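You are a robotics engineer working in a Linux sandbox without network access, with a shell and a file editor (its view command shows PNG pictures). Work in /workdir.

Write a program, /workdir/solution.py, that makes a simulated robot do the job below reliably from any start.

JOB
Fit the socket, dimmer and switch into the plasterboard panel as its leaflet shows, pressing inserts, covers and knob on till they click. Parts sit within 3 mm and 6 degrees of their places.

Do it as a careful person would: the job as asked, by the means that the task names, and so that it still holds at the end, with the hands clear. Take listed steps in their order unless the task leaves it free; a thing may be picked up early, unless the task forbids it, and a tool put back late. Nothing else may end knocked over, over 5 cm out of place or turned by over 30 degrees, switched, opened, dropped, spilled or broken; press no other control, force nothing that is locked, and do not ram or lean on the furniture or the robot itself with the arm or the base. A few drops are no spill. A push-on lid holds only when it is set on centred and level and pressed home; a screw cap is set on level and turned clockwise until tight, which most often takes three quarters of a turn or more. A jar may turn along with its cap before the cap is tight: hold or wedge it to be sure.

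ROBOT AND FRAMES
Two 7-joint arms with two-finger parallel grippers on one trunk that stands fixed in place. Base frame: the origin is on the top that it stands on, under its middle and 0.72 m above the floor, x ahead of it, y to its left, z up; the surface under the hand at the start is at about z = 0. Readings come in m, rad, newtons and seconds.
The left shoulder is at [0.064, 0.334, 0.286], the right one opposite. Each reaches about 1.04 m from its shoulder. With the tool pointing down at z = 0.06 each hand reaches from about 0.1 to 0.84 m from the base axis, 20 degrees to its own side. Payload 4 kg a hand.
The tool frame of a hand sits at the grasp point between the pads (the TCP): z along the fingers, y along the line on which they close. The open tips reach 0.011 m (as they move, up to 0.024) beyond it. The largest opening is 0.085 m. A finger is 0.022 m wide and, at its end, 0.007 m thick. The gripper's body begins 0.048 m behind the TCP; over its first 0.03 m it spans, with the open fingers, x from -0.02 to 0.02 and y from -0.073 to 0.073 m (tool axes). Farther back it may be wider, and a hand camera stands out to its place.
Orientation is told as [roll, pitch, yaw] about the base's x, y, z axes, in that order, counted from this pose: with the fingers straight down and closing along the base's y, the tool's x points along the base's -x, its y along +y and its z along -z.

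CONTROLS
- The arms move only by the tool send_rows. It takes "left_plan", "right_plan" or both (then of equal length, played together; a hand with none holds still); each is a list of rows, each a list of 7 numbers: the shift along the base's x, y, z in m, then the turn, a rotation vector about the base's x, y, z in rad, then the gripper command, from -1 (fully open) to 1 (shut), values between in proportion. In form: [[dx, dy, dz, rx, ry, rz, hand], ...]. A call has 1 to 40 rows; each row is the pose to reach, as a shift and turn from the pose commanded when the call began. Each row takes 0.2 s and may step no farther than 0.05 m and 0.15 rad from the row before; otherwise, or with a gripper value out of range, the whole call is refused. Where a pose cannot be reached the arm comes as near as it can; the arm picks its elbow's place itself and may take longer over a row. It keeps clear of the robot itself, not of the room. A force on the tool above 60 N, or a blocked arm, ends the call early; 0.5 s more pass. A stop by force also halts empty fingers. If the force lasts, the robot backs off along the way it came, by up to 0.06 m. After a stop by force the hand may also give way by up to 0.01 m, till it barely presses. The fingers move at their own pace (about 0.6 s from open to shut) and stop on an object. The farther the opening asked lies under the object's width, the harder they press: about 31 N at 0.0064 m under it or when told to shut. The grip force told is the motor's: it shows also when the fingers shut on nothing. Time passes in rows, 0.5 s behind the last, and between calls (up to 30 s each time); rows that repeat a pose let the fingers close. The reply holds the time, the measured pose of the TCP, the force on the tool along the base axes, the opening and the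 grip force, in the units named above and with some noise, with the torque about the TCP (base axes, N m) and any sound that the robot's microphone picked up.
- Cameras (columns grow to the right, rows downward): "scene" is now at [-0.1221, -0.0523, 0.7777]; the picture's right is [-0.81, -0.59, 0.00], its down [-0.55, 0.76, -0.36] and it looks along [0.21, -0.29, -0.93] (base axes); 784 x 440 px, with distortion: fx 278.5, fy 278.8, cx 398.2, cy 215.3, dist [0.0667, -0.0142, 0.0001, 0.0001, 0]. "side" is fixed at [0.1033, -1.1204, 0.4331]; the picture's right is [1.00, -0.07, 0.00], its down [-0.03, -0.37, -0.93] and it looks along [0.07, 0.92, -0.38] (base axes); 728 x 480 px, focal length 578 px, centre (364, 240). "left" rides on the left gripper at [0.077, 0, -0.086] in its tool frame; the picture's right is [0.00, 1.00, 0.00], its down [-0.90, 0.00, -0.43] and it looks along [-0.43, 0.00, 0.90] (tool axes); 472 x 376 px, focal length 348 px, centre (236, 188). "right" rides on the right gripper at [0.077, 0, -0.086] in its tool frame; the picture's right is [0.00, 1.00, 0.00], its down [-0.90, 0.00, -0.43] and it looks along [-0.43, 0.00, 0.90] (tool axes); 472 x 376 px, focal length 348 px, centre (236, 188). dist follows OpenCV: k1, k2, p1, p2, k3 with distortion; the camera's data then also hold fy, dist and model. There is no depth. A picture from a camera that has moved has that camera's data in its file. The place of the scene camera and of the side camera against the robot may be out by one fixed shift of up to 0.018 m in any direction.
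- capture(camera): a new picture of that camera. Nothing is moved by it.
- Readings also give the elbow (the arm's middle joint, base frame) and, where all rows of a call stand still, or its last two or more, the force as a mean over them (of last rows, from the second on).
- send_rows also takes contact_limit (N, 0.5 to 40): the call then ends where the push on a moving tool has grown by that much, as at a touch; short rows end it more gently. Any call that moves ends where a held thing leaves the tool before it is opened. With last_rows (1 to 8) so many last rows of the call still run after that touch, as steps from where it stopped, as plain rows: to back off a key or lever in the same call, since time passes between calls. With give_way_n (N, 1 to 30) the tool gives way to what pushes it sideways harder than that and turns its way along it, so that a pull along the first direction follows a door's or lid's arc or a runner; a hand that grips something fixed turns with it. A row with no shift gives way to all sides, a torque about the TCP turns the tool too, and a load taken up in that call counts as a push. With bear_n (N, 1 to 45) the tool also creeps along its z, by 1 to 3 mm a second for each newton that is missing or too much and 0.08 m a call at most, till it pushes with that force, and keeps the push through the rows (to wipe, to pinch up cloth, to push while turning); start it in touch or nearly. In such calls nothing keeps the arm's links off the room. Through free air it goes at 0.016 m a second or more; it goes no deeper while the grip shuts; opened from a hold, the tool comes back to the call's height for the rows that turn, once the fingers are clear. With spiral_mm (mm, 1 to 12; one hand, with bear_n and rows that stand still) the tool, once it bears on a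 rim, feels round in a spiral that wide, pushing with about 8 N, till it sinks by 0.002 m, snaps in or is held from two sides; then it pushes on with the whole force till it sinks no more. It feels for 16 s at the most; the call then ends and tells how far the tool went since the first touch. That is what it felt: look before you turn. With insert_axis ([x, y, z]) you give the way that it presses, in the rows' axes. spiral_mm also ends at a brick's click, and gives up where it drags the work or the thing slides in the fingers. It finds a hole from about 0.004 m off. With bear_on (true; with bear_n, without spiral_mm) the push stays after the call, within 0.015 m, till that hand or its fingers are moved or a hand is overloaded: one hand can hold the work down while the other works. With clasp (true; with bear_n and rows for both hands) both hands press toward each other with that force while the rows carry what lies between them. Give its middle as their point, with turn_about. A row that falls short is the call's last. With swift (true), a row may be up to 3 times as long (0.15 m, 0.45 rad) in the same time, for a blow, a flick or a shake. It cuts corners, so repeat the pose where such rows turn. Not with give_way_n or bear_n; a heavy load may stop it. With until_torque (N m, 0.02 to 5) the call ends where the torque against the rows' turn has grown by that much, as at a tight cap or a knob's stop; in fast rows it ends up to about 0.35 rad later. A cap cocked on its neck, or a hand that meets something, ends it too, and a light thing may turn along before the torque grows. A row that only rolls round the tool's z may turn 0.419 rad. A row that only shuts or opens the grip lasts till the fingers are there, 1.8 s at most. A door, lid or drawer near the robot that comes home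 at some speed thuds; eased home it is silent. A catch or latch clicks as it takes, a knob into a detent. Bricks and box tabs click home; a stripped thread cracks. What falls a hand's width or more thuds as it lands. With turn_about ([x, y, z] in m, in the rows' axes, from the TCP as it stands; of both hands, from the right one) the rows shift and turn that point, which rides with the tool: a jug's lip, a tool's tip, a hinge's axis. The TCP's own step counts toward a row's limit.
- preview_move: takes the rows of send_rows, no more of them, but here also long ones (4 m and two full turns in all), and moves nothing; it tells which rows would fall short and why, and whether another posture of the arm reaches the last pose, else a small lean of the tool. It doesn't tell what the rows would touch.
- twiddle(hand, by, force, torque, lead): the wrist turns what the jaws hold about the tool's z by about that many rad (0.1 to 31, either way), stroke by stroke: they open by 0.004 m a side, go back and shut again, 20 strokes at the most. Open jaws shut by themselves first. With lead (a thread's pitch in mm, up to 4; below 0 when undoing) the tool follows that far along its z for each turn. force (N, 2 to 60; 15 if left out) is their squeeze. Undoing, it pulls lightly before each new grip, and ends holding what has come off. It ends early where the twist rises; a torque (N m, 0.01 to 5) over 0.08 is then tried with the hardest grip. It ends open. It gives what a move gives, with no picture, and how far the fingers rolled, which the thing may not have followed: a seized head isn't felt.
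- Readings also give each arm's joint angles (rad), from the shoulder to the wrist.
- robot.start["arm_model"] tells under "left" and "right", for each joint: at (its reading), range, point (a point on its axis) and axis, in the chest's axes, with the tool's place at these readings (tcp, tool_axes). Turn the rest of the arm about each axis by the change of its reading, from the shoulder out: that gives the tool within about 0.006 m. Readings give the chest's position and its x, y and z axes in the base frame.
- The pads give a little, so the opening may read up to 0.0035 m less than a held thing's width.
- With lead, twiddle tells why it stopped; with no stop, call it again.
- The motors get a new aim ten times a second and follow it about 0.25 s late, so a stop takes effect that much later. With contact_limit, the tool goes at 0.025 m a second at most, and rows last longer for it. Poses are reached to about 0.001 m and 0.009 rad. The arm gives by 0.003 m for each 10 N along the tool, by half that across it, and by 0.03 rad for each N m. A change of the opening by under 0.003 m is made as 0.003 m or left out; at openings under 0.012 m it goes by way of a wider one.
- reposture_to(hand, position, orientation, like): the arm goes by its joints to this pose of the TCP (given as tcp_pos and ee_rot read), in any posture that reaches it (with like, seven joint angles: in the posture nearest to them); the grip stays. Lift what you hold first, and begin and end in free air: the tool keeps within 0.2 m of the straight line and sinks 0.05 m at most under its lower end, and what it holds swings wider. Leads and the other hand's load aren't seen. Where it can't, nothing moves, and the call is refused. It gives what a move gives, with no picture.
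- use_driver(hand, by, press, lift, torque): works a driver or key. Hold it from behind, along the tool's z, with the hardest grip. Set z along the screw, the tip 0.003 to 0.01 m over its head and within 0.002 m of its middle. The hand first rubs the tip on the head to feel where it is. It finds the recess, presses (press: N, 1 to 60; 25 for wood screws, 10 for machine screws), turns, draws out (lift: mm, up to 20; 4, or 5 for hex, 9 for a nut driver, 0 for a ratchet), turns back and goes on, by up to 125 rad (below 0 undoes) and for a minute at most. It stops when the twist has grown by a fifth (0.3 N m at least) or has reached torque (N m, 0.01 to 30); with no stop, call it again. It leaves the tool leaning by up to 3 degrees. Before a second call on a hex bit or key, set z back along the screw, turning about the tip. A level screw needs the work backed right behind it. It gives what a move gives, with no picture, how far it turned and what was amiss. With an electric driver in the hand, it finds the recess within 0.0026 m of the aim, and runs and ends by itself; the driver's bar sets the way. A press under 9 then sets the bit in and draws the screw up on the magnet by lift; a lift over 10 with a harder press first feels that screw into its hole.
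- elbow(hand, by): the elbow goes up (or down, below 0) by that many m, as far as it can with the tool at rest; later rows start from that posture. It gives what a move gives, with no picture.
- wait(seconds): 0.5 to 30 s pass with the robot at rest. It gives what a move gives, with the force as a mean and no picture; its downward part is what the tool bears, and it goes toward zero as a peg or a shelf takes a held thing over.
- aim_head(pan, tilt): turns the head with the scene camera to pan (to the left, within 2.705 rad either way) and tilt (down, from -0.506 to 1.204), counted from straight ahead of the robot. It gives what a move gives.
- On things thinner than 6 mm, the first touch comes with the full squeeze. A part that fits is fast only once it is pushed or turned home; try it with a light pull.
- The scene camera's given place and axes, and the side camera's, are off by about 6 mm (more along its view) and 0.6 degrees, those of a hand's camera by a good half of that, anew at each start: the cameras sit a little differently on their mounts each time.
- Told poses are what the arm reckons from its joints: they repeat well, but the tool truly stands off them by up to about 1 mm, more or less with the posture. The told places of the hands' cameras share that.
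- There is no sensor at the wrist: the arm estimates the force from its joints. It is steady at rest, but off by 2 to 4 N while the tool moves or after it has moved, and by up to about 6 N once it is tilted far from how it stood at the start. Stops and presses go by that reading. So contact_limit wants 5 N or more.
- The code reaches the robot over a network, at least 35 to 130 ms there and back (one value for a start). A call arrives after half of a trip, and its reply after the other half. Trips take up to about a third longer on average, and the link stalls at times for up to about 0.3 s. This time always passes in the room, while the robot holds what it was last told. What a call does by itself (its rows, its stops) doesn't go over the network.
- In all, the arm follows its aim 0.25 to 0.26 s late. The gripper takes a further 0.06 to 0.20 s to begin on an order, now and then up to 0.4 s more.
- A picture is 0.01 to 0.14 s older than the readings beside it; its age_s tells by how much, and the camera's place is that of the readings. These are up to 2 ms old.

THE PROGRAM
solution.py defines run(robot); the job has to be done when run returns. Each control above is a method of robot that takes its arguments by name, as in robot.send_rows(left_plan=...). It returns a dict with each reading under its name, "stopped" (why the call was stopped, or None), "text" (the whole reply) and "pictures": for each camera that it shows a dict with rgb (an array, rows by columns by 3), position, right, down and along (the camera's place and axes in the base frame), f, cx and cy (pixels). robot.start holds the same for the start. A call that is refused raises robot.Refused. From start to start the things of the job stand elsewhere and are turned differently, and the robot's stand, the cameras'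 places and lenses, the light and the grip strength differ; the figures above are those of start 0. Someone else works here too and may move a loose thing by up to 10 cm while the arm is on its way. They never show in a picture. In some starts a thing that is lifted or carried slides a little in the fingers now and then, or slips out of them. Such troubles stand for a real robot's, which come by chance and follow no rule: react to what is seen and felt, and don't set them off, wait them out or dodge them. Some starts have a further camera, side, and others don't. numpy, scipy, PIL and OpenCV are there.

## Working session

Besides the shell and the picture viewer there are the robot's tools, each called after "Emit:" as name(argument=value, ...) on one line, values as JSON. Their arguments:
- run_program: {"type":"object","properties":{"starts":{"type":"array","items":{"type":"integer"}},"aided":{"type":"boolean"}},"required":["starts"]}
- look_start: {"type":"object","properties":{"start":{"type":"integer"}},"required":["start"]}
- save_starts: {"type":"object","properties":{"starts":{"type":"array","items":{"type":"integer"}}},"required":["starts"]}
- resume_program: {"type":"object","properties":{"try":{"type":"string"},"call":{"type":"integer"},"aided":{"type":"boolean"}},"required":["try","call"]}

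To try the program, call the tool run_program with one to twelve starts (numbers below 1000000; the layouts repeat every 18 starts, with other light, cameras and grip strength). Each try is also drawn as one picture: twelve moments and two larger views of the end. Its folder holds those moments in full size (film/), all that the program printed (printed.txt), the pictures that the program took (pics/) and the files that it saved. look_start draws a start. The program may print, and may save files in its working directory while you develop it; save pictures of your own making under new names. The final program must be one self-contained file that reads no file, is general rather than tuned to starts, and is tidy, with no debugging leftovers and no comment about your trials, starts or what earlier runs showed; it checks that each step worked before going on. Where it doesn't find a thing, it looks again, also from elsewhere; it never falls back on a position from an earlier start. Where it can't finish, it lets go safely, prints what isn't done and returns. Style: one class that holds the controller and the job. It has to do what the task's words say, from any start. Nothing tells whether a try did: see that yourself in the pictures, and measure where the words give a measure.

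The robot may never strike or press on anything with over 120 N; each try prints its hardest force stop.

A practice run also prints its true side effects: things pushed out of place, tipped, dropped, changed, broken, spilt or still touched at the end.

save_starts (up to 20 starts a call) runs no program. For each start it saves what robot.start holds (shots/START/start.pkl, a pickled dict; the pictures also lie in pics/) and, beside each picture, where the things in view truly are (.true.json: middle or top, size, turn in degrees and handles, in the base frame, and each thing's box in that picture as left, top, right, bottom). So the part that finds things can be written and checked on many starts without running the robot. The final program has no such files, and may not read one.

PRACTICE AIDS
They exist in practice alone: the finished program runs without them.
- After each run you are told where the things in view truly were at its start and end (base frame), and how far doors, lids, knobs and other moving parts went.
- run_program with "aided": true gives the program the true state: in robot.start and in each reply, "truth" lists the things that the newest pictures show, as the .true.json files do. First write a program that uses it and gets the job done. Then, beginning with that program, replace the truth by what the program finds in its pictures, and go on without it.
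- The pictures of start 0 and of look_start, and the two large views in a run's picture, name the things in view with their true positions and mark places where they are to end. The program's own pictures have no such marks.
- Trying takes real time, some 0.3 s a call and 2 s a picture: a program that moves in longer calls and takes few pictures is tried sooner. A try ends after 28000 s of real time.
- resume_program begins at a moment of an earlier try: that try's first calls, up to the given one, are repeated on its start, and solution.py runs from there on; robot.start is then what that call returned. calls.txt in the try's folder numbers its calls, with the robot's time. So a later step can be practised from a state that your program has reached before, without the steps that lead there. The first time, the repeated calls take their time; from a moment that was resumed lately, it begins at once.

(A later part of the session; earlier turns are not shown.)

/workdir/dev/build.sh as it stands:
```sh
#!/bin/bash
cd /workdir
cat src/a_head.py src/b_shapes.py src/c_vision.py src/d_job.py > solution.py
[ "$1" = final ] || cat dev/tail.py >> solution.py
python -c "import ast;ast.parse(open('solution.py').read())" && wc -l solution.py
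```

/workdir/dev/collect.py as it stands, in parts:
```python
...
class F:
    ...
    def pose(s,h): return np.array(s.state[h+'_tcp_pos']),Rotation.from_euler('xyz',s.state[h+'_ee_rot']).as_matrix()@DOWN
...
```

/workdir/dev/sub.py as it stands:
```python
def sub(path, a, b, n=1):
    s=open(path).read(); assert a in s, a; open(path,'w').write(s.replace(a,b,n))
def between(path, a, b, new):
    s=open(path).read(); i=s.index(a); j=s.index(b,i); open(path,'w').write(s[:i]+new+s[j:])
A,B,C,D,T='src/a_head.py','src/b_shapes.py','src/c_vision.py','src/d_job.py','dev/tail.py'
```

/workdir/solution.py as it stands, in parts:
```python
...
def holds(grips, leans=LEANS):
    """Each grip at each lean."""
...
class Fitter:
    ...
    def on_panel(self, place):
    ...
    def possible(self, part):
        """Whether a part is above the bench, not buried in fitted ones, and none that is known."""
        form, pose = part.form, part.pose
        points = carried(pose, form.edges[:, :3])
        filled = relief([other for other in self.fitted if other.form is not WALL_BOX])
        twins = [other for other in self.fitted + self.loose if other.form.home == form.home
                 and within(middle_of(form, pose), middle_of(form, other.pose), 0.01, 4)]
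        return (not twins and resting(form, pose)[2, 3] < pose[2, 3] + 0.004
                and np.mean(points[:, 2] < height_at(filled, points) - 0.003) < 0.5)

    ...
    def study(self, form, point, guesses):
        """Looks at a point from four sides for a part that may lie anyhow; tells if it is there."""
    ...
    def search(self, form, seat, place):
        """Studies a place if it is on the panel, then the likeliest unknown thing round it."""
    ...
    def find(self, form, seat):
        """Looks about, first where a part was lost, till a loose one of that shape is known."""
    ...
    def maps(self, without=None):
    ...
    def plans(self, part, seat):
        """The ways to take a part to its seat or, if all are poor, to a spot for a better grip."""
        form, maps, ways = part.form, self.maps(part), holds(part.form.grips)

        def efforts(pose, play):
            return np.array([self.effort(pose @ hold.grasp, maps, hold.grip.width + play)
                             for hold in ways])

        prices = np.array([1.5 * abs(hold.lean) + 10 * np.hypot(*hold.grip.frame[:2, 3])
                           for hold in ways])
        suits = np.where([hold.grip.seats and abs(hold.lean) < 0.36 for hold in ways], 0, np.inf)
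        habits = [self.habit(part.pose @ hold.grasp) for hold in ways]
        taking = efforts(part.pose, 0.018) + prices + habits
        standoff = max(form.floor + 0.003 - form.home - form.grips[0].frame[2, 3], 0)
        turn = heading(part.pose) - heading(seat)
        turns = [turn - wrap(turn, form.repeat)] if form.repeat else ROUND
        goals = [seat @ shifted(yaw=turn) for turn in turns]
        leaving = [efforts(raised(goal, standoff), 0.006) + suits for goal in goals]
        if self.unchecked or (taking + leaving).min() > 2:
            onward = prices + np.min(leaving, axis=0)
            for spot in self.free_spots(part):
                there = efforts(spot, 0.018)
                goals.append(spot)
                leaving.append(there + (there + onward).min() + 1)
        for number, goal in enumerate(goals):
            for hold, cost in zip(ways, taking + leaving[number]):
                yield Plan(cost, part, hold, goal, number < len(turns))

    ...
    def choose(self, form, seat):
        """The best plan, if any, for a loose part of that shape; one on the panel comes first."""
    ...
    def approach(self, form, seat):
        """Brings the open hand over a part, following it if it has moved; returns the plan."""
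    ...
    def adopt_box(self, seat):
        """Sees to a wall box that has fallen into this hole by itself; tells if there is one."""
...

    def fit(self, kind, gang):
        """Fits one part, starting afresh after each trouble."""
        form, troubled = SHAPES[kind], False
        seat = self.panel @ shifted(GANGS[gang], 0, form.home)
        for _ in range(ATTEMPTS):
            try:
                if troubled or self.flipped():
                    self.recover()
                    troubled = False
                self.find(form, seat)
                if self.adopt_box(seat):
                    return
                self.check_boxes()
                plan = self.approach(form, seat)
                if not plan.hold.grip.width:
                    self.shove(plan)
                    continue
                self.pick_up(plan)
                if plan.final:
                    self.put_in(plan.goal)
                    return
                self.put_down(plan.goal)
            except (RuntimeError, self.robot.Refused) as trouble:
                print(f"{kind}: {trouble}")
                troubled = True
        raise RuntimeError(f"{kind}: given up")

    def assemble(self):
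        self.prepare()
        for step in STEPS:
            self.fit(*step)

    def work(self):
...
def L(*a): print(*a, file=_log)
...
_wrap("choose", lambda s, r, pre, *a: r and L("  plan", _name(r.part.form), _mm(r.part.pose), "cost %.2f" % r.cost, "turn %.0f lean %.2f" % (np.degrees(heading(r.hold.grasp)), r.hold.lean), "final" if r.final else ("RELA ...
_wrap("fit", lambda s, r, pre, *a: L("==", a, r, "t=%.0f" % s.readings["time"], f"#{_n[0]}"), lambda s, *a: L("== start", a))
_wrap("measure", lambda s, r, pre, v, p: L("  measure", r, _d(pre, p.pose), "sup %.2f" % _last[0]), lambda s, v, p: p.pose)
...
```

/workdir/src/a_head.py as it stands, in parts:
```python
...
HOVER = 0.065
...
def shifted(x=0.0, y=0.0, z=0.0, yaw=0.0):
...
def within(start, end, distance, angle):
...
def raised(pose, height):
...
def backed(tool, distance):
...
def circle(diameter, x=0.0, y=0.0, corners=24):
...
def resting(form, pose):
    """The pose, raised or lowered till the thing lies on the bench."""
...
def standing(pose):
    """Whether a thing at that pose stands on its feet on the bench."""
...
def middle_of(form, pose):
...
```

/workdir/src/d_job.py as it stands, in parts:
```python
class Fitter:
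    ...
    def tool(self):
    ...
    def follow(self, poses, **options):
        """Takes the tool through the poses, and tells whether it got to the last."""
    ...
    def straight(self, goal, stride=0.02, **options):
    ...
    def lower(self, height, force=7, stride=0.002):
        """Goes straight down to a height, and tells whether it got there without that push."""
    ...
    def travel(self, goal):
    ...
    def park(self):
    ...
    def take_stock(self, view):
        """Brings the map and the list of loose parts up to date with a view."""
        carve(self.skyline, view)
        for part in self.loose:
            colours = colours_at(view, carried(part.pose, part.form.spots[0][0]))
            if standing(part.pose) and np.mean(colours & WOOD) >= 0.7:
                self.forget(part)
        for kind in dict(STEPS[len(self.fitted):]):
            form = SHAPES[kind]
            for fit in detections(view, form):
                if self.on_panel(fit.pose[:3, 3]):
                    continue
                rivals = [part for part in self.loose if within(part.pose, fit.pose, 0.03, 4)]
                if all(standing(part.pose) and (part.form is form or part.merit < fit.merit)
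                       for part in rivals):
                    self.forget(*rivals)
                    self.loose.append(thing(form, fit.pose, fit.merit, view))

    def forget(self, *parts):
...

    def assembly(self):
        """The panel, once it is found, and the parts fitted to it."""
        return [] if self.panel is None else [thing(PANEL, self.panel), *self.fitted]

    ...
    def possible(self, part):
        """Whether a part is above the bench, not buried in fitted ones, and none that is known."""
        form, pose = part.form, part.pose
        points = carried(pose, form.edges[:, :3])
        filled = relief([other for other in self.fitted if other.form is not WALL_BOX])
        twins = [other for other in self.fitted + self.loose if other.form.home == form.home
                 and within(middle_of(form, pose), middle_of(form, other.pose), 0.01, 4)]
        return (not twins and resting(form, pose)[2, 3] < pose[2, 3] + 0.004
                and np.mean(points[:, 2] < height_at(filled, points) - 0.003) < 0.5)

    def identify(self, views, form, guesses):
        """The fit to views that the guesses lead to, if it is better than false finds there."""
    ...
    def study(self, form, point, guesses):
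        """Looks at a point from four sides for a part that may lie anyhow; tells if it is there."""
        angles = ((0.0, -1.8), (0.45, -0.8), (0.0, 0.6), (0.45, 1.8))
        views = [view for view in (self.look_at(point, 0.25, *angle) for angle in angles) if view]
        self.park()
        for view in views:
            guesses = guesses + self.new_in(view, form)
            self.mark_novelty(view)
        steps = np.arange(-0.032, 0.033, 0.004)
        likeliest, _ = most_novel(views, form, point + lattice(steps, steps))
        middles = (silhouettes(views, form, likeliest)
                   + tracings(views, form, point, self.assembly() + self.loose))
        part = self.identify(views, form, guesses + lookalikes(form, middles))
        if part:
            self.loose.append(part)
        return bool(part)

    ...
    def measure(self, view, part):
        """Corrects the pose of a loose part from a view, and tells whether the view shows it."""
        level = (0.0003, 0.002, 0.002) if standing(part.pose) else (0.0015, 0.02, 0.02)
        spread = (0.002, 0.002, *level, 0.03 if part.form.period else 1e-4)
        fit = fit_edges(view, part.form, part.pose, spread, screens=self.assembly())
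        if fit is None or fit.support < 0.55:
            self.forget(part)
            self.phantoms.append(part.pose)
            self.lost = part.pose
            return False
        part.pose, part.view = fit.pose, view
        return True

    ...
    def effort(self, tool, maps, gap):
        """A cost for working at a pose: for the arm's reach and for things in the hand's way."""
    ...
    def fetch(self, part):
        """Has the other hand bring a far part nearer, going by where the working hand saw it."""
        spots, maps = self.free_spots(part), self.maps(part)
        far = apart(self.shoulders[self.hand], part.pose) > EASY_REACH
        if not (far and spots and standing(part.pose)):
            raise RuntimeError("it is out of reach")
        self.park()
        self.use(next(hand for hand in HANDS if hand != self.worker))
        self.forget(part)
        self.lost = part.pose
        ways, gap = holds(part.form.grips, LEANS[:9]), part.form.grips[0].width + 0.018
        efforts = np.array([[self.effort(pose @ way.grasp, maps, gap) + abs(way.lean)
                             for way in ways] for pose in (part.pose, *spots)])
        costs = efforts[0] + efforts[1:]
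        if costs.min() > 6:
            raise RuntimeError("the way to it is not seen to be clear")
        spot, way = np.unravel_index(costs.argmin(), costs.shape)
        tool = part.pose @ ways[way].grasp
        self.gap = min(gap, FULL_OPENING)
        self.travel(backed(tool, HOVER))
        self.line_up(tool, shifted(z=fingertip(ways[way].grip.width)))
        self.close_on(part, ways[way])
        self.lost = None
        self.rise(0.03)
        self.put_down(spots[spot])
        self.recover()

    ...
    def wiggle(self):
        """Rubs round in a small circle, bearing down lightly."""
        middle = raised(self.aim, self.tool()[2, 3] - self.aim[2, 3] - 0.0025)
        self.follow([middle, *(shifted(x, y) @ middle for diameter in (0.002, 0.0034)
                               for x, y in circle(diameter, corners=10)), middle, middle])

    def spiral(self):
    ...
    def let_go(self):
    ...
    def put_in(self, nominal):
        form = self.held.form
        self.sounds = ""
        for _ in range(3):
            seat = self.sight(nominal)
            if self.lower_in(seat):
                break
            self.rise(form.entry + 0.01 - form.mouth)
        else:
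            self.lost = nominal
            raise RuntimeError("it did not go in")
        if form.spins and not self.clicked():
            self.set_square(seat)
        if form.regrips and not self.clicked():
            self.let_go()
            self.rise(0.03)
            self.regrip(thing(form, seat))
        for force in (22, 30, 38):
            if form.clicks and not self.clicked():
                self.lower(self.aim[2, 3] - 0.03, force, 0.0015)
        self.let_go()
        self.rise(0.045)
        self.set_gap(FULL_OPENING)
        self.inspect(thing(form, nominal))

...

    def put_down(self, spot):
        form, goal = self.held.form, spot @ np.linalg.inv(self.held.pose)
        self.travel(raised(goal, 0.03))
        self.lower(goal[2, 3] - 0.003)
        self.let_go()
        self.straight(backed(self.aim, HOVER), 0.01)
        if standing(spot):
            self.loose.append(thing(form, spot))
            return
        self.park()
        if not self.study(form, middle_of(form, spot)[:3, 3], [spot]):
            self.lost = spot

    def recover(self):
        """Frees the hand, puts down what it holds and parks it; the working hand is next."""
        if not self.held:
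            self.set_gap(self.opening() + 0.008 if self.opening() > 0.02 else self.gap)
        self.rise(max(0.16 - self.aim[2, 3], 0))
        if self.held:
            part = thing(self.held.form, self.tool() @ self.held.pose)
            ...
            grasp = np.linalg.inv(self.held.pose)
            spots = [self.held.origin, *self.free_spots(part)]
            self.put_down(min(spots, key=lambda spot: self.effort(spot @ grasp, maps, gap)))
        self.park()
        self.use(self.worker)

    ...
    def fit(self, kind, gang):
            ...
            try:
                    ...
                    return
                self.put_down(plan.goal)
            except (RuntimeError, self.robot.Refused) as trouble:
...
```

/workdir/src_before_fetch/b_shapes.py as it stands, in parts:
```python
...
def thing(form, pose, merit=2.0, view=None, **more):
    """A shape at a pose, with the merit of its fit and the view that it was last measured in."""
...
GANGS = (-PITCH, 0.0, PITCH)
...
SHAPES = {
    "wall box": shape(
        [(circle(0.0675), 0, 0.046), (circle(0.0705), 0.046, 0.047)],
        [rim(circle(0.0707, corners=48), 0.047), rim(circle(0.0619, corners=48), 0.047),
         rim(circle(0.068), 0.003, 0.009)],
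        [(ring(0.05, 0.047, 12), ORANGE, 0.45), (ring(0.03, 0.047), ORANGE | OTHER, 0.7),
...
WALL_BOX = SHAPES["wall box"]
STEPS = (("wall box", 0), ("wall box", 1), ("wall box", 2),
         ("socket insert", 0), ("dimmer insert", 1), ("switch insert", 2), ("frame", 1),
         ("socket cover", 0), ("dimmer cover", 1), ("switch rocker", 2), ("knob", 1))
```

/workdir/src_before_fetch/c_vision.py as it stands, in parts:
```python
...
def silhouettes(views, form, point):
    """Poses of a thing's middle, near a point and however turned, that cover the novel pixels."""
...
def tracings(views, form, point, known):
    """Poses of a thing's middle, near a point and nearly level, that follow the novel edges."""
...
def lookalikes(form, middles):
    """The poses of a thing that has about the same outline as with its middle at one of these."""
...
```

```bash
cd /workdir && grep -n "seat" src/d_job.py | sed -n 1,200p | grep -nE "def |GANGS" ; python3 - <<'E'
exec(open('dev/sub.py').read())
sub(D,'''        """Rubs round in a small circle, bearing down lightly."""
        middle = raised(self.aim, self.tool()[2, 3] - self.aim[2, 3] - 0.0025)
        self.follow([middle, *(shifted(x, y) @ middle for diameter in (0.002, 0.0034)
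                               for x, y in circle(diameter, corners=10)), middle, middle])
''','''        """Rubs round in a fine spiral, bearing down lightly."""
        middle = raised(self.aim, self.tool()[2, 3] - self.aim[2, 3] - 0.0025)
        shares = np.linspace(0, 1, 38) ** 0.5
        steps = 0.0018 * shares * np.exp(7j * np.pi * shares)
        self.follow([*(shifted(step.real, step.imag) @ middle for step in steps), middle, middle])
''')
sub(D,'''            self.lost = nominal
            raise RuntimeError("it did not go in")
''','''            self.lost = nominal if form is WALL_BOX else None
            raise RuntimeError("it did not go in")
''')
sub(D,'''            self.lost = part.pose
            raise RuntimeError("the fingers did not close on it")
''','''            self.miss(part)
            raise RuntimeError("the fingers did not close on it")
''')
sub(D,'''            self.forget(part)
            self.phantoms.append(part.pose)
            self.lost = part.pose
            return False
''','''            self.miss(part)
            return False
''')
sub(D,'''    def assembly(self):
''','''    def miss(self, part):
        """Notes that a part is not where it seemed to be, and has to be looked for."""
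        self.forget(part)
        self.phantoms.append(part.pose)
        self.lost = part.pose

    def seat(self):
        """The pose at which the part that is next belongs."""
        kind, gang = STEPS[len(self.fitted)]
        return self.panel @ shifted(GANGS[gang], 0, SHAPES[kind].home)

    def assembly(self):
''')
sub(D,'''        return (not twins and resting(form, pose)[2, 3] < pose[2, 3] + 0.004
''','''        sunk = pose[2, 2] > 0.98 and within(pose, raised(self.seat(), -0.006), 0.004, 4)
        return (not twins and not sunk and resting(form, pose)[2, 3] < pose[2, 3] + 0.004
''')
E
grep -n "seat" src/d_job.py | cut -c1-150
```

```text
1:410:    def search(self, form, seat, place):
3:426:    def find(self, form, seat):
6:463:    def drift(self, view, guides, seat, part):
8:511:    def plans(self, part, seat):
13:585:    def choose(self, form, seat):
16:606:    def approach(self, form, seat):
18:700:    def sight(self, seat):
22:731:    def lower_in(self, seat):
26:764:    def set_square(self, seat):
37:843:    def visit_box(self, seat):
39:856:    def adopt_box(self, seat):
43:913:        seat = self.panel @ shifted(GANGS[gang], 0, form.home)
343:    def seat(self):
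389:        sunk = pose[2, 2] > 0.98 and within(pose, raised(self.seat(), -0.006), 0.004, 4)
422:    def search(self, form, seat, place):
425:        if self.on_panel(place) and self.study(form, above, [seat, raised(seat, 0.006)]):
438:    def find(self, form, seat):
443:            self.search(form, seat, lost[:3, 3] * (1, 1, 0))
449:            self.search(form, seat, place)
473:    def drift(self, view, guides, seat, part):
482:                        DRIFTED, seat, [*self.assembly(), part])
521:    def plans(self, part, seat):
522:        """The ways to take a part to its seat or, if all are poor, to a spot for a better grip."""
531:        suits = np.where([hold.grip.seats and abs(hold.lean) < 0.36 for hold in ways], 0, np.inf)
535:        turn = heading(part.pose) - heading(seat)
537:        goals = [seat @ shifted(yaw=turn) for turn in turns]
595:    def choose(self, form, seat):
597:        self.find(form, seat)
601:                ways = self.plans(part, seat) if part.pose[2, 2] > 0.8 else []
616:    def approach(self, form, seat):
620:            plan = self.choose(form, seat)
710:    def sight(self, seat):
711:        """From over the seat, measures the held part and its place; returns the seat as seen."""
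713:        over = raised(seat, form.entry + 0.018)
730:        return self.drift(view, guides or self.assembly(), seat, part) @ seat
742:    def lower_in(self, seat):
743:        """Lowers the held part into its seat till it or the fingers touch; tells if it went in."""
744:        form, goal = self.held.form, seat @ np.linalg.inv(self.held.pose)
759:        """Takes a part that rests in its seat so high up that it can go home in the fingers."""
775:    def set_square(self, seat):
776:        """Turns the held part in its seat till a view shows it square."""
779:            turn = offset(seen, seat)[5]
782:            self.turn_round(seat, turn)
803:            seat = self.sight(nominal)
804:            if self.lower_in(seat):
811:            self.set_square(seat)
815:            self.regrip(thing(form, seat))
827:        seat = self.drift(view, self.assembly(), part.pose, part) @ part.pose
829:        fit = fit_edges(view, form, seat, spread, screens=self.assembly())
834:        return thing(form, pose, view=view), offset(seat, pose)
854:    def visit_box(self, seat):
856:        tools = [raised(seat @ hold.grasp, 0.014) for hold in holds(WALL_BOX.grips, LEANS[:7])]
867:    def adopt_box(self, seat):
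870:                if part.form is WALL_BOX and within(part.pose, seat, 0.012, 4)]
872:            self.visit_box(seat)
874:            self.inspect(thing(WALL_BOX, seat))
924:        seat = self.panel @ shifted(GANGS[gang], 0, form.home)
930:                self.find(form, seat)
931:                if self.adopt_box(seat):
934:                plan = self.approach(form, seat)
```

```bash
cd /workdir && python3 - <<'E'
exec(open('dev/sub.py').read())
sub(D,'def search(self, form, seat, place):','def search(self, form, place):')
sub(D,'''        if self.on_panel(place) and self.study(form, above, [seat, raised(seat, 0.006)]):
''','''        seated = [raised(self.seat(), height) for height in (0.0, 0.006)]
        if self.on_panel(place) and self.study(form, above, seated):
''')
sub(D,'def find(self, form, seat):','def find(self, form):')
sub(D,'self.search(form, seat, ','self.search(form, ',5)
sub(D,'def plans(self, part, seat):','def plans(self, part):')
sub(D,'''        form, maps, ways = part.form, self.maps(part), holds(part.form.grips)
''','''        form, maps, seat, ways = part.form, self.maps(part), self.seat(), holds(part.form.grips)
''')
sub(D,'def choose(self, form, seat):','def choose(self, form):')
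sub(D,'self.find(form, seat)','self.find(form)',5)
sub(D,'self.plans(part, seat)','self.plans(part)')
sub(D,'def approach(self, form, seat):','def approach(self, form):')
sub(D,'self.choose(form, seat)','self.choose(form)')
sub(D,'self.approach(form, seat)','self.approach(form)')
sub(D,'''    def adopt_box(self, seat):
        """Sees to a wall box that has fallen into this hole by itself; tells if there is one."""
''','''    def adopt_box(self):
        """Sees to a wall box that has fallen into the next hole by itself; tells if one has."""
        seat = self.seat()
''')
sub(D,'self.adopt_box(seat)','self.adopt_box()')
sub(D,'''    def fit(self, kind, gang):
        """Fits one part, starting afresh after each trouble."""
''','''    def fit(self, kind):
        """Fits the part that is next, starting afresh after each trouble."""
''')
sub(D,'''        seat = self.panel @ shifted(GANGS[gang], 0, form.home)
''','')
sub(D,'''        for step in STEPS:
            self.fit(*step)
''','''        for kind, _ in STEPS:
            self.fit(kind)
''')
sub(D,'''        """Whether a part is above the bench, not buried in fitted ones, and none that is known."""
''','''        """Whether a part is none that is known, and sunk neither in the bench nor in the panel."""
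''')
sub(T,'''lambda s, *a: L("== start", a))''','''lambda s, *a: L("== start", (*a, len(s.fitted))))''')
E
grep -ln "\.choose(\|\.find(\|\.search(\|\.plans(\|\.approach(\|Fitter.fit\b" dev/*.py; cat dev/drops3.py; cat dev/drops2.py; dev/build.sh; python3 -m pyflakes solution.py 2>&1 | head; awk 'length>100{print FILENAME": "FNR}' src/*.py
```

```text
dev/boxturn.py
dev/knob.py
dev/replan.py

_sight = Fitter.sight
_dropped = set()
def _drop(s, seat):
    n = len(s.fitted)
    if n in _dropped or n not in DROPS:
        return _sight(s, seat)
    _dropped.add(n)
    rng = np.random.default_rng(int(abs(s.panel[0, 3]) * 1e5) + n + SEED)
    half = np.ptp(s.held.form.edges[:, 1]) / 2
    for _ in range(60):
        place = s.panel @ shifted(rng.uniform(-.12, .12), rng.choice([-1, 1]) * (0.07 + half * rng.uniform(0.75, 1.1)), 0.06, rng.uniform(0, 7))
        pose = place @ np.linalg.inv(s.held.pose)
        if height_at(s.obstacles(0.0), carried(s.panel, carried(np.linalg.inv(s.panel), place[:3, 3]) * (1, 1.3, 0))) < 0.005 and s.effort(pose, s.maps(), 0.085) < 1 and s.feasible([pose]): break
    s.travel(pose)
    L("  DROP", _name(s.held.form), _mm(s.tool() @ s.held.pose))
    s.held, s.lost, s.unchecked = None, s.aim, s.open_boxes()
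    s.set_gap(FULL_OPENING)
    raise RuntimeError("dropped on purpose")
Fitter.sight = _drop
_search = Fitter.search
def _budget(s, *a):
    if _n[0] > 1200: raise LookupError("budget of this test is used up")
    return _search(s, *a)
Fitter.search = _budget

_sight = Fitter.sight
_dropped = set()
def _drop(s, seat):
    n = len(s.fitted)
    if n in _dropped or n not in DROPS:
        return _sight(s, seat)
    _dropped.add(n)
    rng = np.random.default_rng(int(abs(s.panel[0, 3]) * 1e5) + n + SEED)
    for _ in range(30):
        r, a = rng.uniform(*RADII), rng.uniform(0, 7)
        pose = shifted(r * np.cos(a), r * np.sin(a)) @ raised(seat @ shifted(yaw=rng.uniform(-.5, .5)), s.held.form.entry + 0.02) @ np.linalg.inv(s.held.pose)
        if s.on_panel(pose[:3, 3]) and s.effort(pose, s.maps(), 0.085) < 1 and s.feasible([pose]): break
    s.travel(pose)
    L("  DROP", _name(s.held.form), _mm(s.tool() @ s.held.pose), "off", (np.linalg.inv(seat) @ s.tool() @ s.held.pose)[:3, 3] * 1000)
    s.held, s.lost, s.unchecked = None, s.aim, s.open_boxes()
    s.set_gap(FULL_OPENING)
    raise RuntimeError("dropped on purpose")
Fitter.sight = _drop
_search = Fitter.search
def _budget(s, *a):
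    if _n[0] > 1200: raise LookupError("budget of this test is used up")
    return _search(s, *a)
Fitter.search = _budget
1841 solution.py
python3.13: No module named pyflakes
```

```bash
cd /workdir && dev/build.sh; echo 'DROPS, RADII, SEED = (7,8,9,10), (0.002,0.07), 11' >> solution.py; cat dev/drops2.py >> solution.py; python3 -c "import ast;ast.parse(open('solution.py').read())"
```

```text
1841 solution.py
```

Emit:
run_program(starts=[201,202,203,204,205,206])

```text
start 201: the program ran to its end; ended at 1537 s after 741 calls; force stops 0; side effects: none; picture: runs/065_start201/film.png
truly, at the start (base frame, m): wall box middle [0.142, -0.03, 0.024], turned -87.0 degrees; wall box middle [0.25, -0.056, 0.024], turned -80.0 degrees; wall box middle [0.429, -0.077, 0.024], turned -74.0 degrees; triple frame middle [0.416, -0.281, 0.006], turned -96.0 degrees; socket insert middle [0.433, -0.464, 0.02], turned -91.0 degrees; dimmer insert middle [0.217, -0.481, 0.028], turned -65.0 degrees; switch insert middle [0.331, -0.526, 0.02], turned -79.0 degrees; socket cover middle [0.197, 0.076, 0.007], turned -96.0 degrees; dimmer cover middle [0.138, -0.598, 0.007], turned -91.0 degrees; switch rocker middle [0.314, 0.064, 0.007], turned -118.0 degrees; dimmer knob middle [0.416, -0.568, 0.008], turned -115.0 degrees; panel leaflet middle [0.624, -0.385, 0.133], turned -93.0 degrees; wing nut middle [0.43, 0.17, 0.012], turned -120.0 degrees; worn stator middle [0.34, 0.155, 0.05], turned -90.0 degrees; wing nut middle [0.43, 0.245, 0.012], turned -70.0 degrees; new stator middle [0.24, 0.16, 0.05], turned -90.0 degrees
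truly, at the end (base frame, m): wall box middle [0.26, -0.351, 0.034], turned -88.0 degrees; wall box middle [0.259, -0.28, 0.034], turned -93.0 degrees; wall box middle [0.26, -0.208, 0.034], turned -91.0 degrees; triple frame middle [0.26, -0.28, 0.062], turned -90.0 degrees; socket insert middle [0.26, -0.209, 0.05], turned -90.0 degrees; dimmer insert middle [0.26, -0.28, 0.057], turned -90.0 degrees; switch insert middle [0.26, -0.351, 0.05], turned -90.0 degrees; socket cover middle [0.26, -0.209, 0.066], turned 0.0 degrees; dimmer cover middle [0.26, -0.28, 0.066], turned -90.0 degrees; switch rocker middle [0.26, -0.351, 0.066], turned -90.0 degrees; dimmer knob middle [0.26, -0.28, 0.082], turned -57.0 degrees; scrap tray middle [0.275, 0.545, 0.018], turned -90.0 degrees; outlet flange middle [0.405, 0.375, 0.027], turned -87.0 degrees; panel leaflet middle [0.624, -0.385, 0.133], turned -93.0 degrees; pump leaflet middle [0.649, 0.335, 0.133], turned -90.0 degrees; wing nut middle [0.43, 0.245, 0.012], turned -70.0 degrees
wall box: it was not between the fingers
dimmer insert: it slipped out of the fingers
socket cover: dropped on purpose
dimmer cover: it slipped out of the fingers
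switch rocker: it slipped out of the fingers
switch rocker: dropped on purpose
knob: dropped on purpose

start 202: the program ran to its end; ended at 2071 s after 904 calls; force stops 0; side effects: none; picture: runs/065_start202/film.png
truly, at the start (base frame, m): wall box middle [0.224, -0.07, 0.024], turned -82.0 degrees; wall box middle [0.316, -0.04, 0.024], turned -94.0 degrees; wall box middle [0.422, 0.001, 0.024], turned -118.0 degrees; triple frame middle [0.398, -0.27, 0.006], turned -77.0 degrees; socket insert middle [0.41, -0.572, 0.02], turned -93.0 degrees; dimmer insert middle [0.205, -0.502, 0.028], turned -72.0 degrees; switch insert middle [0.314, -0.523, 0.02], turned -72.0 degrees; socket cover middle [0.228, 0.039, 0.007], turned -116.0 degrees; dimmer cover middle [0.151, -0.632, 0.007], turned -63.0 degrees; switch rocker middle [0.329, 0.063, 0.007], turned -83.0 degrees; dimmer knob middle [0.359, -0.651, 0.008], turned -68.0 degrees; panel leaflet middle [0.609, -0.284, 0.133], turned -90.0 degrees; worn stator middle [0.34, 0.155, 0.05], turned -90.0 degrees; wing nut middle [0.43, 0.17, 0.012], turned -120.0 degrees; new stator middle [0.24, 0.16, 0.05], turned -90.0 degrees
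truly, at the end (base frame, m): wall box middle [0.26, -0.209, 0.034], turned -90.0 degrees; wall box middle [0.26, -0.28, 0.034], turned -89.0 degrees; wall box middle [0.259, -0.352, 0.034], turned -90.0 degrees; triple frame middle [0.26, -0.28, 0.062], turned -90.0 degrees; socket insert middle [0.26, -0.209, 0.05], turned -90.0 degrees; dimmer insert middle [0.26, -0.28, 0.057], turned -90.0 degrees; switch insert middle [0.26, -0.351, 0.05], turned -90.0 degrees; socket cover middle [0.26, -0.209, 0.066], turned 0.0 degrees; dimmer cover middle [0.26, -0.28, 0.066], turned -90.0 degrees; switch rocker middle [0.26, -0.351, 0.066], turned -90.0 degrees; dimmer knob middle [0.26, -0.28, 0.082], turned -15.0 degrees; scrap tray middle [0.275, 0.545, 0.018], turned -90.0 degrees; outlet flange middle [0.405, 0.375, 0.027], turned -87.0 degrees; panel leaflet middle [0.609, -0.284, 0.133], turned -90.0 degrees; pump leaflet middle [0.649, 0.335, 0.133], turned -90.0 degrees; wing nut middle [0.43, 0.245, 0.012], turned -70.0 degrees
socket cover: dropped on purpose
socket cover: it was not between the fingers
dimmer cover: dropped on purpose
switch rocker: dropped on purpose
switch rocker: it slipped out of the fingers
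knob: dropped on purpose

start 203: the program ran to its end; ended at 1281 s after 684 calls; force stops 0; side effects: none; picture: runs/065_start203/film.png
truly, at the start (base frame, m): wall box middle [0.137, -0.076, 0.024], turned -67.0 degrees; wall box middle [0.286, -0.037, 0.024], turned -103.0 degrees; wall box middle [0.475, -0.162, 0.024], turned -83.0 degrees; triple frame middle [0.372, -0.255, 0.006], turned -91.0 degrees; socket insert middle [0.443, -0.448, 0.02], turned -94.0 degrees; dimmer insert middle [0.2, -0.519, 0.028], turned -102.0 degrees; switch insert middle [0.316, -0.475, 0.02], turned -75.0 degrees; socket cover middle [0.156, 0.09, 0.007], turned -56.0 degrees; dimmer cover middle [0.245, -0.615, 0.007], turned -56.0 degrees; switch rocker middle [0.383, 0.005, 0.007], turned -95.0 degrees; dimmer knob middle [0.385, -0.595, 0.008], turned -96.0 degrees; worn stator middle [0.34, 0.155, 0.05], turned -90.0 degrees; panel leaflet middle [0.654, -0.256, 0.133], turned -87.0 degrees; wing nut middle [0.43, 0.17, 0.012], turned -120.0 degrees; new stator middle [0.24, 0.16, 0.05], turned -90.0 degrees
truly, at the end (base frame, m): wall box middle [0.26, -0.208, 0.034], turned -90.0 degrees; wall box middle [0.26, -0.279, 0.034], turned -91.0 degrees; wall box middle [0.26, -0.351, 0.034], turned -91.0 degrees; triple frame middle [0.26, -0.28, 0.062], turned -90.0 degrees; socket insert middle [0.26, -0.209, 0.05], turned -90.0 degrees; dimmer insert middle [0.26, -0.28, 0.057], turned -90.0 degrees; switch insert middle [0.26, -0.351, 0.05], turned -91.0 degrees; socket cover middle [0.26, -0.209, 0.066], turned -180.0 degrees; dimmer cover middle [0.26, -0.28, 0.066], turned -90.0 degrees; switch rocker middle [0.26,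 -0.351, 0.066], turned -91.0 degrees; dimmer knob middle [0.26, -0.28, 0.082], turned -46.0 degrees; scrap tray middle [0.275, 0.545, 0.018], turned -90.0 degrees; outlet flange middle [0.405, 0.375, 0.027], turned -87.0 degrees; pump leaflet middle [0.649, 0.335, 0.133], turned -90.0 degrees; wing nut middle [0.43, 0.245, 0.012], turned -70.0 degrees
socket cover: dropped on purpose
dimmer cover: dropped on purpose
dimmer cover: it was not seen in the fingers
switch rocker: dropped on purpose
knob: dropped on purpose

start 204: the program ran to its end; ended at 1420 s after 706 calls; force stops 0; side effects: none; picture: runs/065_start204/film.png
truly, at the start (base frame, m): wall box middle [0.102, -0.103, 0.024], turned -100.0 degrees; wall box middle [0.241, -0.052, 0.024], turned -104.0 degrees; wall box middle [0.465, -0.032, 0.024], turned -129.0 degrees; triple frame middle [0.425, -0.243, 0.006], turned -86.0 degrees; socket insert middle [0.404, -0.492, 0.02], turned -108.0 degrees; dimmer insert middle [0.127, -0.524, 0.028], turned -120.0 degrees; switch insert middle [0.283, -0.513, 0.02], turned -113.0 degrees; socket cover middle [0.118, 0.009, 0.007], turned -104.0 degrees; dimmer cover middle [0.293, -0.646, 0.007], turned -98.0 degrees; switch rocker middle [0.367, 0.049, 0.007], turned -80.0 degrees; dimmer knob middle [0.412, -0.617, 0.008], turned -86.0 degrees; panel leaflet middle [0.614, -0.32, 0.133], turned -96.0 degrees; worn stator middle [0.34, 0.155, 0.05], turned -90.0 degrees; wing nut middle [0.43, 0.17, 0.012], turned -120.0 degrees; new stator middle [0.24, 0.16, 0.05], turned -90.0 degrees
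truly, at the end (base frame, m): wall box middle [0.26, -0.351, 0.034], turned -89.0 degrees; wall box middle [0.26, -0.209, 0.034], turned -89.0 degrees; wall box middle [0.26, -0.28, 0.034], turned -91.0 degrees; triple frame middle [0.26, -0.28, 0.062], turned -90.0 degrees; socket insert middle [0.26, -0.209, 0.05], turned -90.0 degrees; dimmer insert middle [0.26, -0.28, 0.057], turned -90.0 degrees; switch insert middle [0.26, -0.351, 0.05], turned -90.0 degrees; socket cover middle [0.26, -0.209, 0.066], turned -90.0 degrees; dimmer cover middle [0.26, -0.28, 0.066], turned -90.0 degrees; switch rocker middle [0.26, -0.351, 0.066], turned -90.0 degrees; dimmer knob middle [0.26, -0.28, 0.082], turned -17.0 degrees; scrap tray middle [0.275, 0.545, 0.018], turned -90.0 degrees; outlet flange middle [0.405, 0.375, 0.027], turned -87.0 degrees; panel leaflet middle [0.614, -0.32, 0.133], turned -96.0 degrees; pump leaflet middle [0.649, 0.335, 0.133], turned -90.0 degrees; wing nut middle [0.43, 0.245, 0.012], turned -70.0 degrees
socket insert: it slipped out of the fingers
socket cover: dropped on purpose
dimmer cover: dropped on purpose
switch rocker: dropped on purpose
knob: dropped on purpose
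knob: it did not go in

start 205: the program ran to its end; ended at 1427 s after 680 calls; force stops 0; side effects: none; picture: runs/065_start205/film.png
truly, at the start (base frame, m): wall box middle [0.218, -0.06, 0.024], turned -80.0 degrees; wall box middle [0.329, -0.056, 0.024], turned -81.0 degrees; wall box middle [0.436, -0.042, 0.024], turned -116.0 degrees; triple frame middle [0.421, -0.286, 0.006], turned -86.0 degrees; socket insert middle [0.383, -0.48, 0.02], turned -88.0 degrees; dimmer insert middle [0.115, -0.528, 0.028], turned -59.0 degrees; switch insert middle [0.259, -0.483, 0.02], turned -81.0 degrees; socket cover middle [0.151, 0.04, 0.007], turned -116.0 degrees; dimmer cover middle [0.25, -0.601, 0.007], turned -63.0 degrees; switch rocker middle [0.317, 0.07, 0.007], turned -55.0 degrees; dimmer knob middle [0.335, -0.657, 0.008], turned -100.0 degrees; panel leaflet middle [0.606, -0.246, 0.133], turned -93.0 degrees; worn stator middle [0.34, 0.155, 0.05], turned -90.0 degrees; wing nut middle [0.43, 0.17, 0.012], turned -120.0 degrees; new stator middle [0.24, 0.16, 0.05], turned -90.0 degrees
truly, at the end (base frame, m): wall box middle [0.26, -0.209, 0.034], turned -89.0 degrees; wall box middle [0.26, -0.28, 0.034], turned -89.0 degrees; wall box middle [0.26, -0.351, 0.034], turned -90.0 degrees; triple frame middle [0.26, -0.28, 0.062], turned -90.0 degrees; socket insert middle [0.26, -0.209, 0.05], turned -89.0 degrees; switch insert middle [0.26, -0.351, 0.05], turned -89.0 degrees; socket cover middle [0.26, -0.209, 0.066], turned 180.0 degrees; dimmer cover middle [0.26, -0.28, 0.066], turned -89.0 degrees; switch rocker middle [0.26, -0.351, 0.066], turned 91.0 degrees; dimmer knob middle [0.26, -0.28,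 0.082], turned -23.0 degrees; scrap tray middle [0.275, 0.545, 0.018], turned -90.0 degrees; outlet flange middle [0.405, 0.375, 0.027], turned -87.0 degrees; pump leaflet middle [0.649, 0.335, 0.133], turned -90.0 degrees; wing nut middle [0.43, 0.245, 0.012], turned -70.0 degrees; panel leaflet middle [0.606, -0.246, 0.133], turned -93.0 degrees
socket insert: it was not between the fingers
socket cover: dropped on purpose
dimmer cover: dropped on purpose
switch rocker: dropped on purpose
knob: dropped on purpose

start 206: the program ran to its end; ended at 1011 s after 575 calls; force stops 0; side effects: none; picture: runs/065_start206/film.png
truly, at the start (base frame, m): wall box middle [0.128, -0.122, 0.024], turned -89.0 degrees; wall box middle [0.335, -0.038, 0.024], turned -105.0 degrees; wall box middle [0.485, -0.095, 0.024], turned -90.0 degrees; triple frame middle [0.44, -0.271, 0.006], turned -126.0 degrees; socket insert middle [0.439, -0.564, 0.02], turned -83.0 degrees; dimmer insert middle [0.088, -0.439, 0.028], turned -72.0 degrees; switch insert middle [0.329, -0.493, 0.02], turned -111.0 degrees; socket cover middle [0.33, 0.066, 0.007], turned -120.0 degrees; dimmer cover middle [0.119, -0.633, 0.007], turned -70.0 degrees; switch rocker middle [0.241, -0.031, 0.007], turned -91.0 degrees; dimmer knob middle [0.359, -0.583, 0.008], turned -120.0 degrees; panel leaflet middle [0.658, -0.312, 0.133], turned -91.0 degrees; wing nut middle [0.43, 0.17, 0.012], turned -120.0 degrees; worn stator middle [0.34, 0.155, 0.05], turned -90.0 degrees; wing nut middle [0.43, 0.245, 0.012], turned -70.0 degrees; new stator middle [0.24, 0.16, 0.05], turned -90.0 degrees
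truly, at the end (base frame, m): wall box middle [0.26, -0.28, 0.034], turned -89.0 degrees; wall box middle [0.26, -0.209, 0.034], turned -92.0 degrees; wall box middle [0.26, -0.351, 0.034], turned -88.0 degrees; triple frame middle [0.26, -0.28, 0.062], turned -90.0 degrees; socket insert middle [0.26, -0.209, 0.05], turned -90.0 degrees; dimmer insert middle [0.26, -0.28, 0.057], turned -91.0 degrees; switch insert middle [0.26, -0.351, 0.05], turned -90.0 degrees; socket cover middle [0.26, -0.209, 0.066], turned -90.0 degrees; dimmer cover middle [0.26, -0.28, 0.066], turned -90.0 degrees; switch rocker middle [0.26, -0.351, 0.066], turned -90.0 degrees; dimmer knob middle [0.26, -0.28, 0.082], turned 141.0 degrees; scrap tray middle [0.275, 0.545, 0.018], turned -90.0 degrees; outlet flange middle [0.405, 0.375, 0.027], turned -87.0 degrees; pump leaflet middle [0.649, 0.335, 0.133], turned -90.0 degrees; wing nut middle [0.43, 0.245, 0.012], turned -70.0 degrees; panel leaflet middle [0.658, -0.312, 0.133], turned -91.0 degrees
socket insert: it was not seen in the fingers
socket cover: dropped on purpose
dimmer cover: dropped on purpose
switch rocker: dropped on purpose
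knob: dropped on purpose
```

```bash
cd /workdir && python3 dev/bias.py 065 | cut -c1-60; grep -h WIGGLE runs/065*/log.txt | awk '{print $3}' | tr '\n' ' '; echo; sed -n "/== start ('knob'/,\$p" runs/065_start204/log.txt | grep -vE "^  (travel|infeasible)" | cut -c1-200 | head -50; grep -B12 "socket insert: it was not seen in the f" runs/065_start206/log.txt | grep -v travel | cut -c1-170 | head -14
```

```text
wall box 18 fail 0 wiggle 0 spiral 0 mean [-0.1   0.02  0.07
socket insert 6 fail 0 wiggle 0 spiral 0 mean [-0.08 -0.11  
dimmer insert 6 fail 0 wiggle 0 spiral 0 mean [-0.47 -0.03  
switch insert 6 fail 0 wiggle 0 spiral 0 mean [ 0.13  0.25 -
frame 6 fail 0 wiggle 0 spiral 0 mean [-0.28 -0.18 -0.18  0.
socket cover 6 fail 0 wiggle 4 spiral 2 mean [ 0.47  0.28 -0
dimmer cover 6 fail 0 wiggle 1 spiral 1 mean [ 0.23  0.08 -0
switch rocker 6 fail 0 wiggle 3 spiral 2 mean [ 0.53  0.12 -
knob 9 fail 3 wiggle 3 spiral 0 mean [-0.03 -0.03  0.    0.0
0.3 2.0 0.8 0.0 0.0 0.0 0.2 2.2 0.2 2.8 2.9 
== start ('knob', 10)
  plan knob [ 412.7 -616.1   -0. ] -0.0 cost 0.61 turn -90 lean -0.35 final
  plan knob [ 411.8 -617.     0. ] 0.0 cost 0.21 turn -90 lean -0.28 final
  measure True [ 0.2 -0.  -0. ] [0. 0. 0.] sup 0.89
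  measure True [-0.2  0.5 -0. ] [ 0.  0. -0.] sup 0.98
  DROP knob [ 295.5 -259.3  104.6] -90.7 off [-5.3 40.3 30.9]
  RECOVER #501 pic 103  w 0.0853 [ 301.9 -259.6  134.7] 179.3 sup 0.98 ['knob: dropped on purpose']
  SEARCH knob [ 301.6 -259.3   74. ] #505-518 [('[ 462.  -258.7    2.6] 0.1', 'tilt 0.12')] merits [(130, 0.1), (-180, 0.1), (-438, 0.1)]
  plan knob [ 462.  -258.7    2.6] 0.1 cost 0.36 turn -45 lean -0.14 final
  measure True [-0.6  0.5 -0.3] [-4.  7. -0.] sup 0.83
  plan knob [ 461.4 -258.2    2.2] 0.1 cost 0.05 turn -45 lean -0.14 final
  measure True [-0.1  1.1 -0.6] [-6. 14. -0.] sup 0.75
  measure True [-0.3 -0.1 -0.5] [-2. 17.  0.] sup 0.70
  held  [-0.7 -0.1  0. ] [  5. -11.   0.] sup 0.79 top 0.14
  held  [-0.5 -0.6  0.2] [ 2. -3.  0.] sup 0.76 top 0.13
  held SLID [-4.2 -1.5 -3.4] [ 5. 17. -0.] sup 0.90 top 0.13
  held  [-0.1 -0.  -0.1] [ 0.  1. -0.] sup 0.90 top 0.13
  drift 11 [-0.2  0.  -0.3] [ 0.  0. -1.] sup 0.84 n 396
   #545 t=964 {'contact_limit': 7} z=116.5 tip=92.0 F [-1.7, 0.2, 4.1] w 0.0343 the force on the tool changed by as much 
  WIGGLE sank 0.0 [-2.7, 0.7, 10.5]
   #547 t=973 {'contact_limit': 7} z=116.3 tip=91.8 F [-2.6, 0.4, 3.8] w 0.0343 the force on the tool changed by as much 
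   #549 t=992 {'contact_limit': 7} z=114.7 tip=90.2 F [-2.2, -1.4, 4.2] w 0.034 the force on the tool changed by as much 
  lower_in False [0.6 0.7 8.3] [-1.  2.  2.]
  held  [-2.1 -0.8  1.3] [-1.  4. -0.] sup 0.55 top 0.14
  held  [-1.  -0.3  0.4] [-1.  1. -0.] sup 0.24 top 0.15
  held SLID [-0.   0.3  3.3] [-37.  85.  -1.] sup 1.00 top 0.15
  held  [0. 0. 0.] [-0. -0. -0.] sup 1.00 top 0.15
  drift 11 [-0.1  0.2 -0. ] [-0. -0. -1.] sup 0.84 n 377
   #561 t=1007 {'contact_limit': 7} z=115.6 tip=92.0 F [-0.4, -0.1, 4.3] w 0.034 the force on the tool changed by as much 
  WIGGLE sank 0.0 [-1.2, 0.9, 10.8]
   #563 t=1016 {'contact_limit': 7} z=115.6 tip=92.0 F [-1.8, -0.1, 4.8] w 0.034 the force on the tool changed by as much 
   #565 t=1034 {'contact_limit': 7} z=114.0 tip=90.4 F [-2.4, 1.0, 2.8] w 0.034 the force on the tool changed by as much 
  lower_in False [ 1.  -0.7 10. ] [-4. -5. -2.]
  held  [-1.1 -0.4  1. ] [-3.  7. -0.] sup 0.79 top 0.13
  held  [-1.1 -0.6  0.8] [-1.  2.  0.] sup 0.69 top 0.15
  held SLID [-0.1 -0.2  1.8] [-36.  82.   1.] sup 1.00 top 0.15
  held  [-0. -0. -0.] [-0.  0.  0.] sup 1.00 top 0.15
  drift 11 [ 0.   0.1 -0.1] [ 0. -0.  0.] sup 0.85 n 385
   #576 t=1048 {'contact_limit': 7} z=114.7 tip=90.9 F [-1.2, 1.1, 3.6] w 0.034 the force on the tool changed by as much 
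  WIGGLE sank 0.2 [-4.5, 0.2, 11.6]
   #578 t=1058 {'contact_limit': 7} z=114.5 tip=90.7 F [-0.9, 0.6, 3.5] w 0.034 the force on the tool changed by as much 
   #580 t=1076 {'contact_limit': 7} z=113.8 tip=90.0 F [-3.1, 1.1, 2.2] w 0.034 the force on the tool changed by as much 
  lower_in False [-1.  -0.5 11.4] [ 1. 12. -1.]
  RECOVER #581 pic 119 held w 0.034 [ 260.9 -279.7  124. ] -157.6 sup 0.85 ['knob: it did not go in']
   #584 t=1085 {'contact_limit': 7} z=29.4 tip=5.5 F [-1.6, 0.3, 3.7] w 0.034 the force on the tool changed by as much 
  unwind [-1.7  0.5 -1.6  1.7  0.5  1.5 -0.6] [-0.7  0.1 -0.1  1.7  0.   1.3 -0. ]
  plan knob [ 406.4 -214.5    0. ] -112.6 cost 0.21 turn -23 lean -0.14 final
  measure False [0. 0. 0.] [0. 0. 0.] sup 0.53
  SEARCH knob [ 406.4 -214.5    8. ] #595-608 [('[ 405.1 -215.3   16. ] -64.2', 'tilt 3.14')] merits [(280, 3.1), (280, 3.1), (280, 3.1)]
  plan knob [ 405.1 -215.3   16. ] -64.2 cost 1.84 turn 45 lean -0.81 ('RELAY', '[374.1 -23.8  17.5] 160.8')
== start ('socket insert', 3)
  plan socket insert [ 439.7 -565.1   -0. ] 97.0 cost 0.12 turn 90 lean -0.07 final
  plan socket insert [ 439.5 -564.3   -0.2] 97.0 cost -0.18 turn 90 lean -0.07 final
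  measure True [-0.3  0.3  0.2] [-0.  1. -7.] sup 0.86
  measure True [0.3 0.1 0.2] [-0.  0.  9.] sup 0.89
  held  [-0.3  0.8  0.7] [-0.  2.  4.] sup 0.63 top 0.13
  held  [-0.2  0.6  0.7] [-0.  3.  1.] sup 0.47 top 0.13
  held SLID [0.1 0.7 1. ] [ 0.  1. 11.] sup 0.52 top 0.13
  held  [0. 0. 0.] [ 0. -0.  1.] sup 0.53 top 0.13
  RECOVER #126 pic 32 held w 0.0432 [470.4 -89.  128.1] 179.9 sup 0.53 ['socket insert: it was not seen in the fingers']
```

```bash
cd /workdir && python3 - <<'E'
exec(open('dev/sub.py').read())
between(D,'    def put_down(self, spot):','    def recover(self):','''    def put_down(self, spot):
        goal = spot @ np.linalg.inv(self.held.pose)
        self.travel(raised(goal, 0.03))
        self.lower(goal[2, 3] - 0.003)
        self.let_go()
        self.straight(backed(self.aim, HOVER), 0.01)

    def relay(self, spot):
        """Puts the held part down for another grip, and notes how it lies."""
        form = self.held.form
        self.put_down(spot)
        if standing(spot):
            self.loose.append(thing(form, spot))
            return
        self.park()
        if not self.study(form, middle_of(form, spot)[:3, 3], [spot]):
            self.lost = spot

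''')
sub(D,'self.put_down(plan.goal)','self.relay(plan.goal)')
sub(D,'self.put_down(spots[spot])','self.relay(spots[spot])')
sub(D,'''            self.put_down(min(spots, key=lambda spot: self.effort(spot @ grasp, maps, gap)))
''','''            self.lost = min(spots, key=lambda spot: self.effort(spot @ grasp, maps, gap))
            self.put_down(self.lost)
''')
sub(D,'''        middles = (silhouettes(views, form, likeliest)
                   + tracings(views, form, point, self.assembly() + self.loose))
        part = self.identify(views, form, guesses + lookalikes(form, middles))
''','''        middles = [*(middle_of(form, pose) for pose in guesses),
                   *silhouettes(views, form, likeliest),
                   *tracings(views, form, point, self.assembly() + self.loose)]
        part = self.identify(views, form, lookalikes(form, middles))
''')
E
grep -n -A6 "did not go in" src/d_job.py | head -12; for f in runs/065*/log.txt; do echo $f; sed -n "/== start ('socket cover'/,/== ('socket cover'/p" $f | grep -B1 -A3 WIGGLE | cut -c1-120; done
```

```text
811:            raise RuntimeError("it did not go in")
812-        if form.spins and not self.clicked():
813-            self.set_square(seat)
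814-        if form.regrips and not self.clicked():
815-            self.let_go()
816-            self.rise(0.03)
817-            self.regrip(thing(form, seat))
runs/065_start201/log.txt
runs/065_start202/log.txt
runs/065_start203/log.txt
   #358 t=644 {'contact_limit': 7} z=95.2 tip=75.3 F [-1.2, 0.4, 0.5] w 0.0552 the force on the tool changed by as much 
  WIGGLE sank 2.0 [0.2, 0.4, 0.6]
   #360 t=654 {'contact_limit': 7} z=88.3 tip=68.4 F [-0.8, 1.0, 1.6] w 0.0552 the force on the tool changed by as much 
  lower_in True [-0.2 -0.2  3.7] [-0. -2.  0.]
  travel #363 [ 259.9 -207.8  119.1] -179.9 [0.23, 0.55, 0.14, -0.55, 0.0, -0.0] j [-0.   0.2 -0.6  2.4  0.3  0.6 -0.9]
runs/065_start204/log.txt
   #317 t=543 {'contact_limit': 7} z=95.7 tip=75.0 F [-1.8, 2.0, 2.8] w 0.0548 the force on the tool changed by as much 
  WIGGLE sank 0.0 [-0.2, 2.4, 9.5]
   #319 t=553 {'contact_limit': 7} z=95.5 tip=74.8 F [-0.9, 1.2, 4.0] w 0.0548 the force on the tool changed by as much 
   #320 t=563 {'bear_n': 10, 'spiral_mm': 4, 'insert_axis': [0, 0, -1]} z=88.9 tip=68.1 F [-1.0, 2.2, 4.1] w 0.0548 it s
   #321 t=564 {'contact_limit': 7} z=88.9 tip=68.1 F [-1.2, 1.9, 3.7] w 0.0548 the force on the tool changed by as much 
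runs/065_start205/log.txt
   #322 t=582 {'contact_limit': 7} z=96.1 tip=76.1 F [-1.1, 2.1, 0.6] w 0.0548 the force on the tool changed by as much 
  WIGGLE sank 2.2 [-2.3, 0.3, 2.6]
   #324 t=591 {'contact_limit': 7} z=93.8 tip=73.7 F [-1.4, 0.7, -0.5] w 0.0548 the force on the tool changed by as much
   SHORT [-0.9 -0.3  5.6] [-2. -8. 15.] [0.24, 0.54, 0.12, -0.54, -0.01, 0.0] [0.236, 0.316, -0.356, 2.457, 0.25, 0.41, 
   #326 t=610 {'contact_limit': 7} z=88.4 tip=68.2 F [-1.7, 1.9, -1.1] w 0.0548 the force on the tool changed by as much
runs/065_start206/log.txt
   #329 t=551 {'contact_limit': 7} z=93.5 tip=73.3 F [2.4, -0.8, 0.5] w 0.0552 the force on the tool changed by as much 
  WIGGLE sank 2.8 [1.8, 0.4, 0.4]
   #331 t=561 {'contact_limit': 7} z=89.0 tip=68.8 F [1.4, -0.3, 1.6] w 0.0552 the force on the tool changed by as much 
  lower_in True [-0.2 -0.4  5.1] [ 4.  1. -1.]
  travel #334 [ 261.2 -208.   119.4] 180.0 [0.24, 0.55, 0.14, -0.55, -0.0, 0.0] j [ 0.3  0.2 -0.3  2.4  0.1  0.5 -0.7]
```

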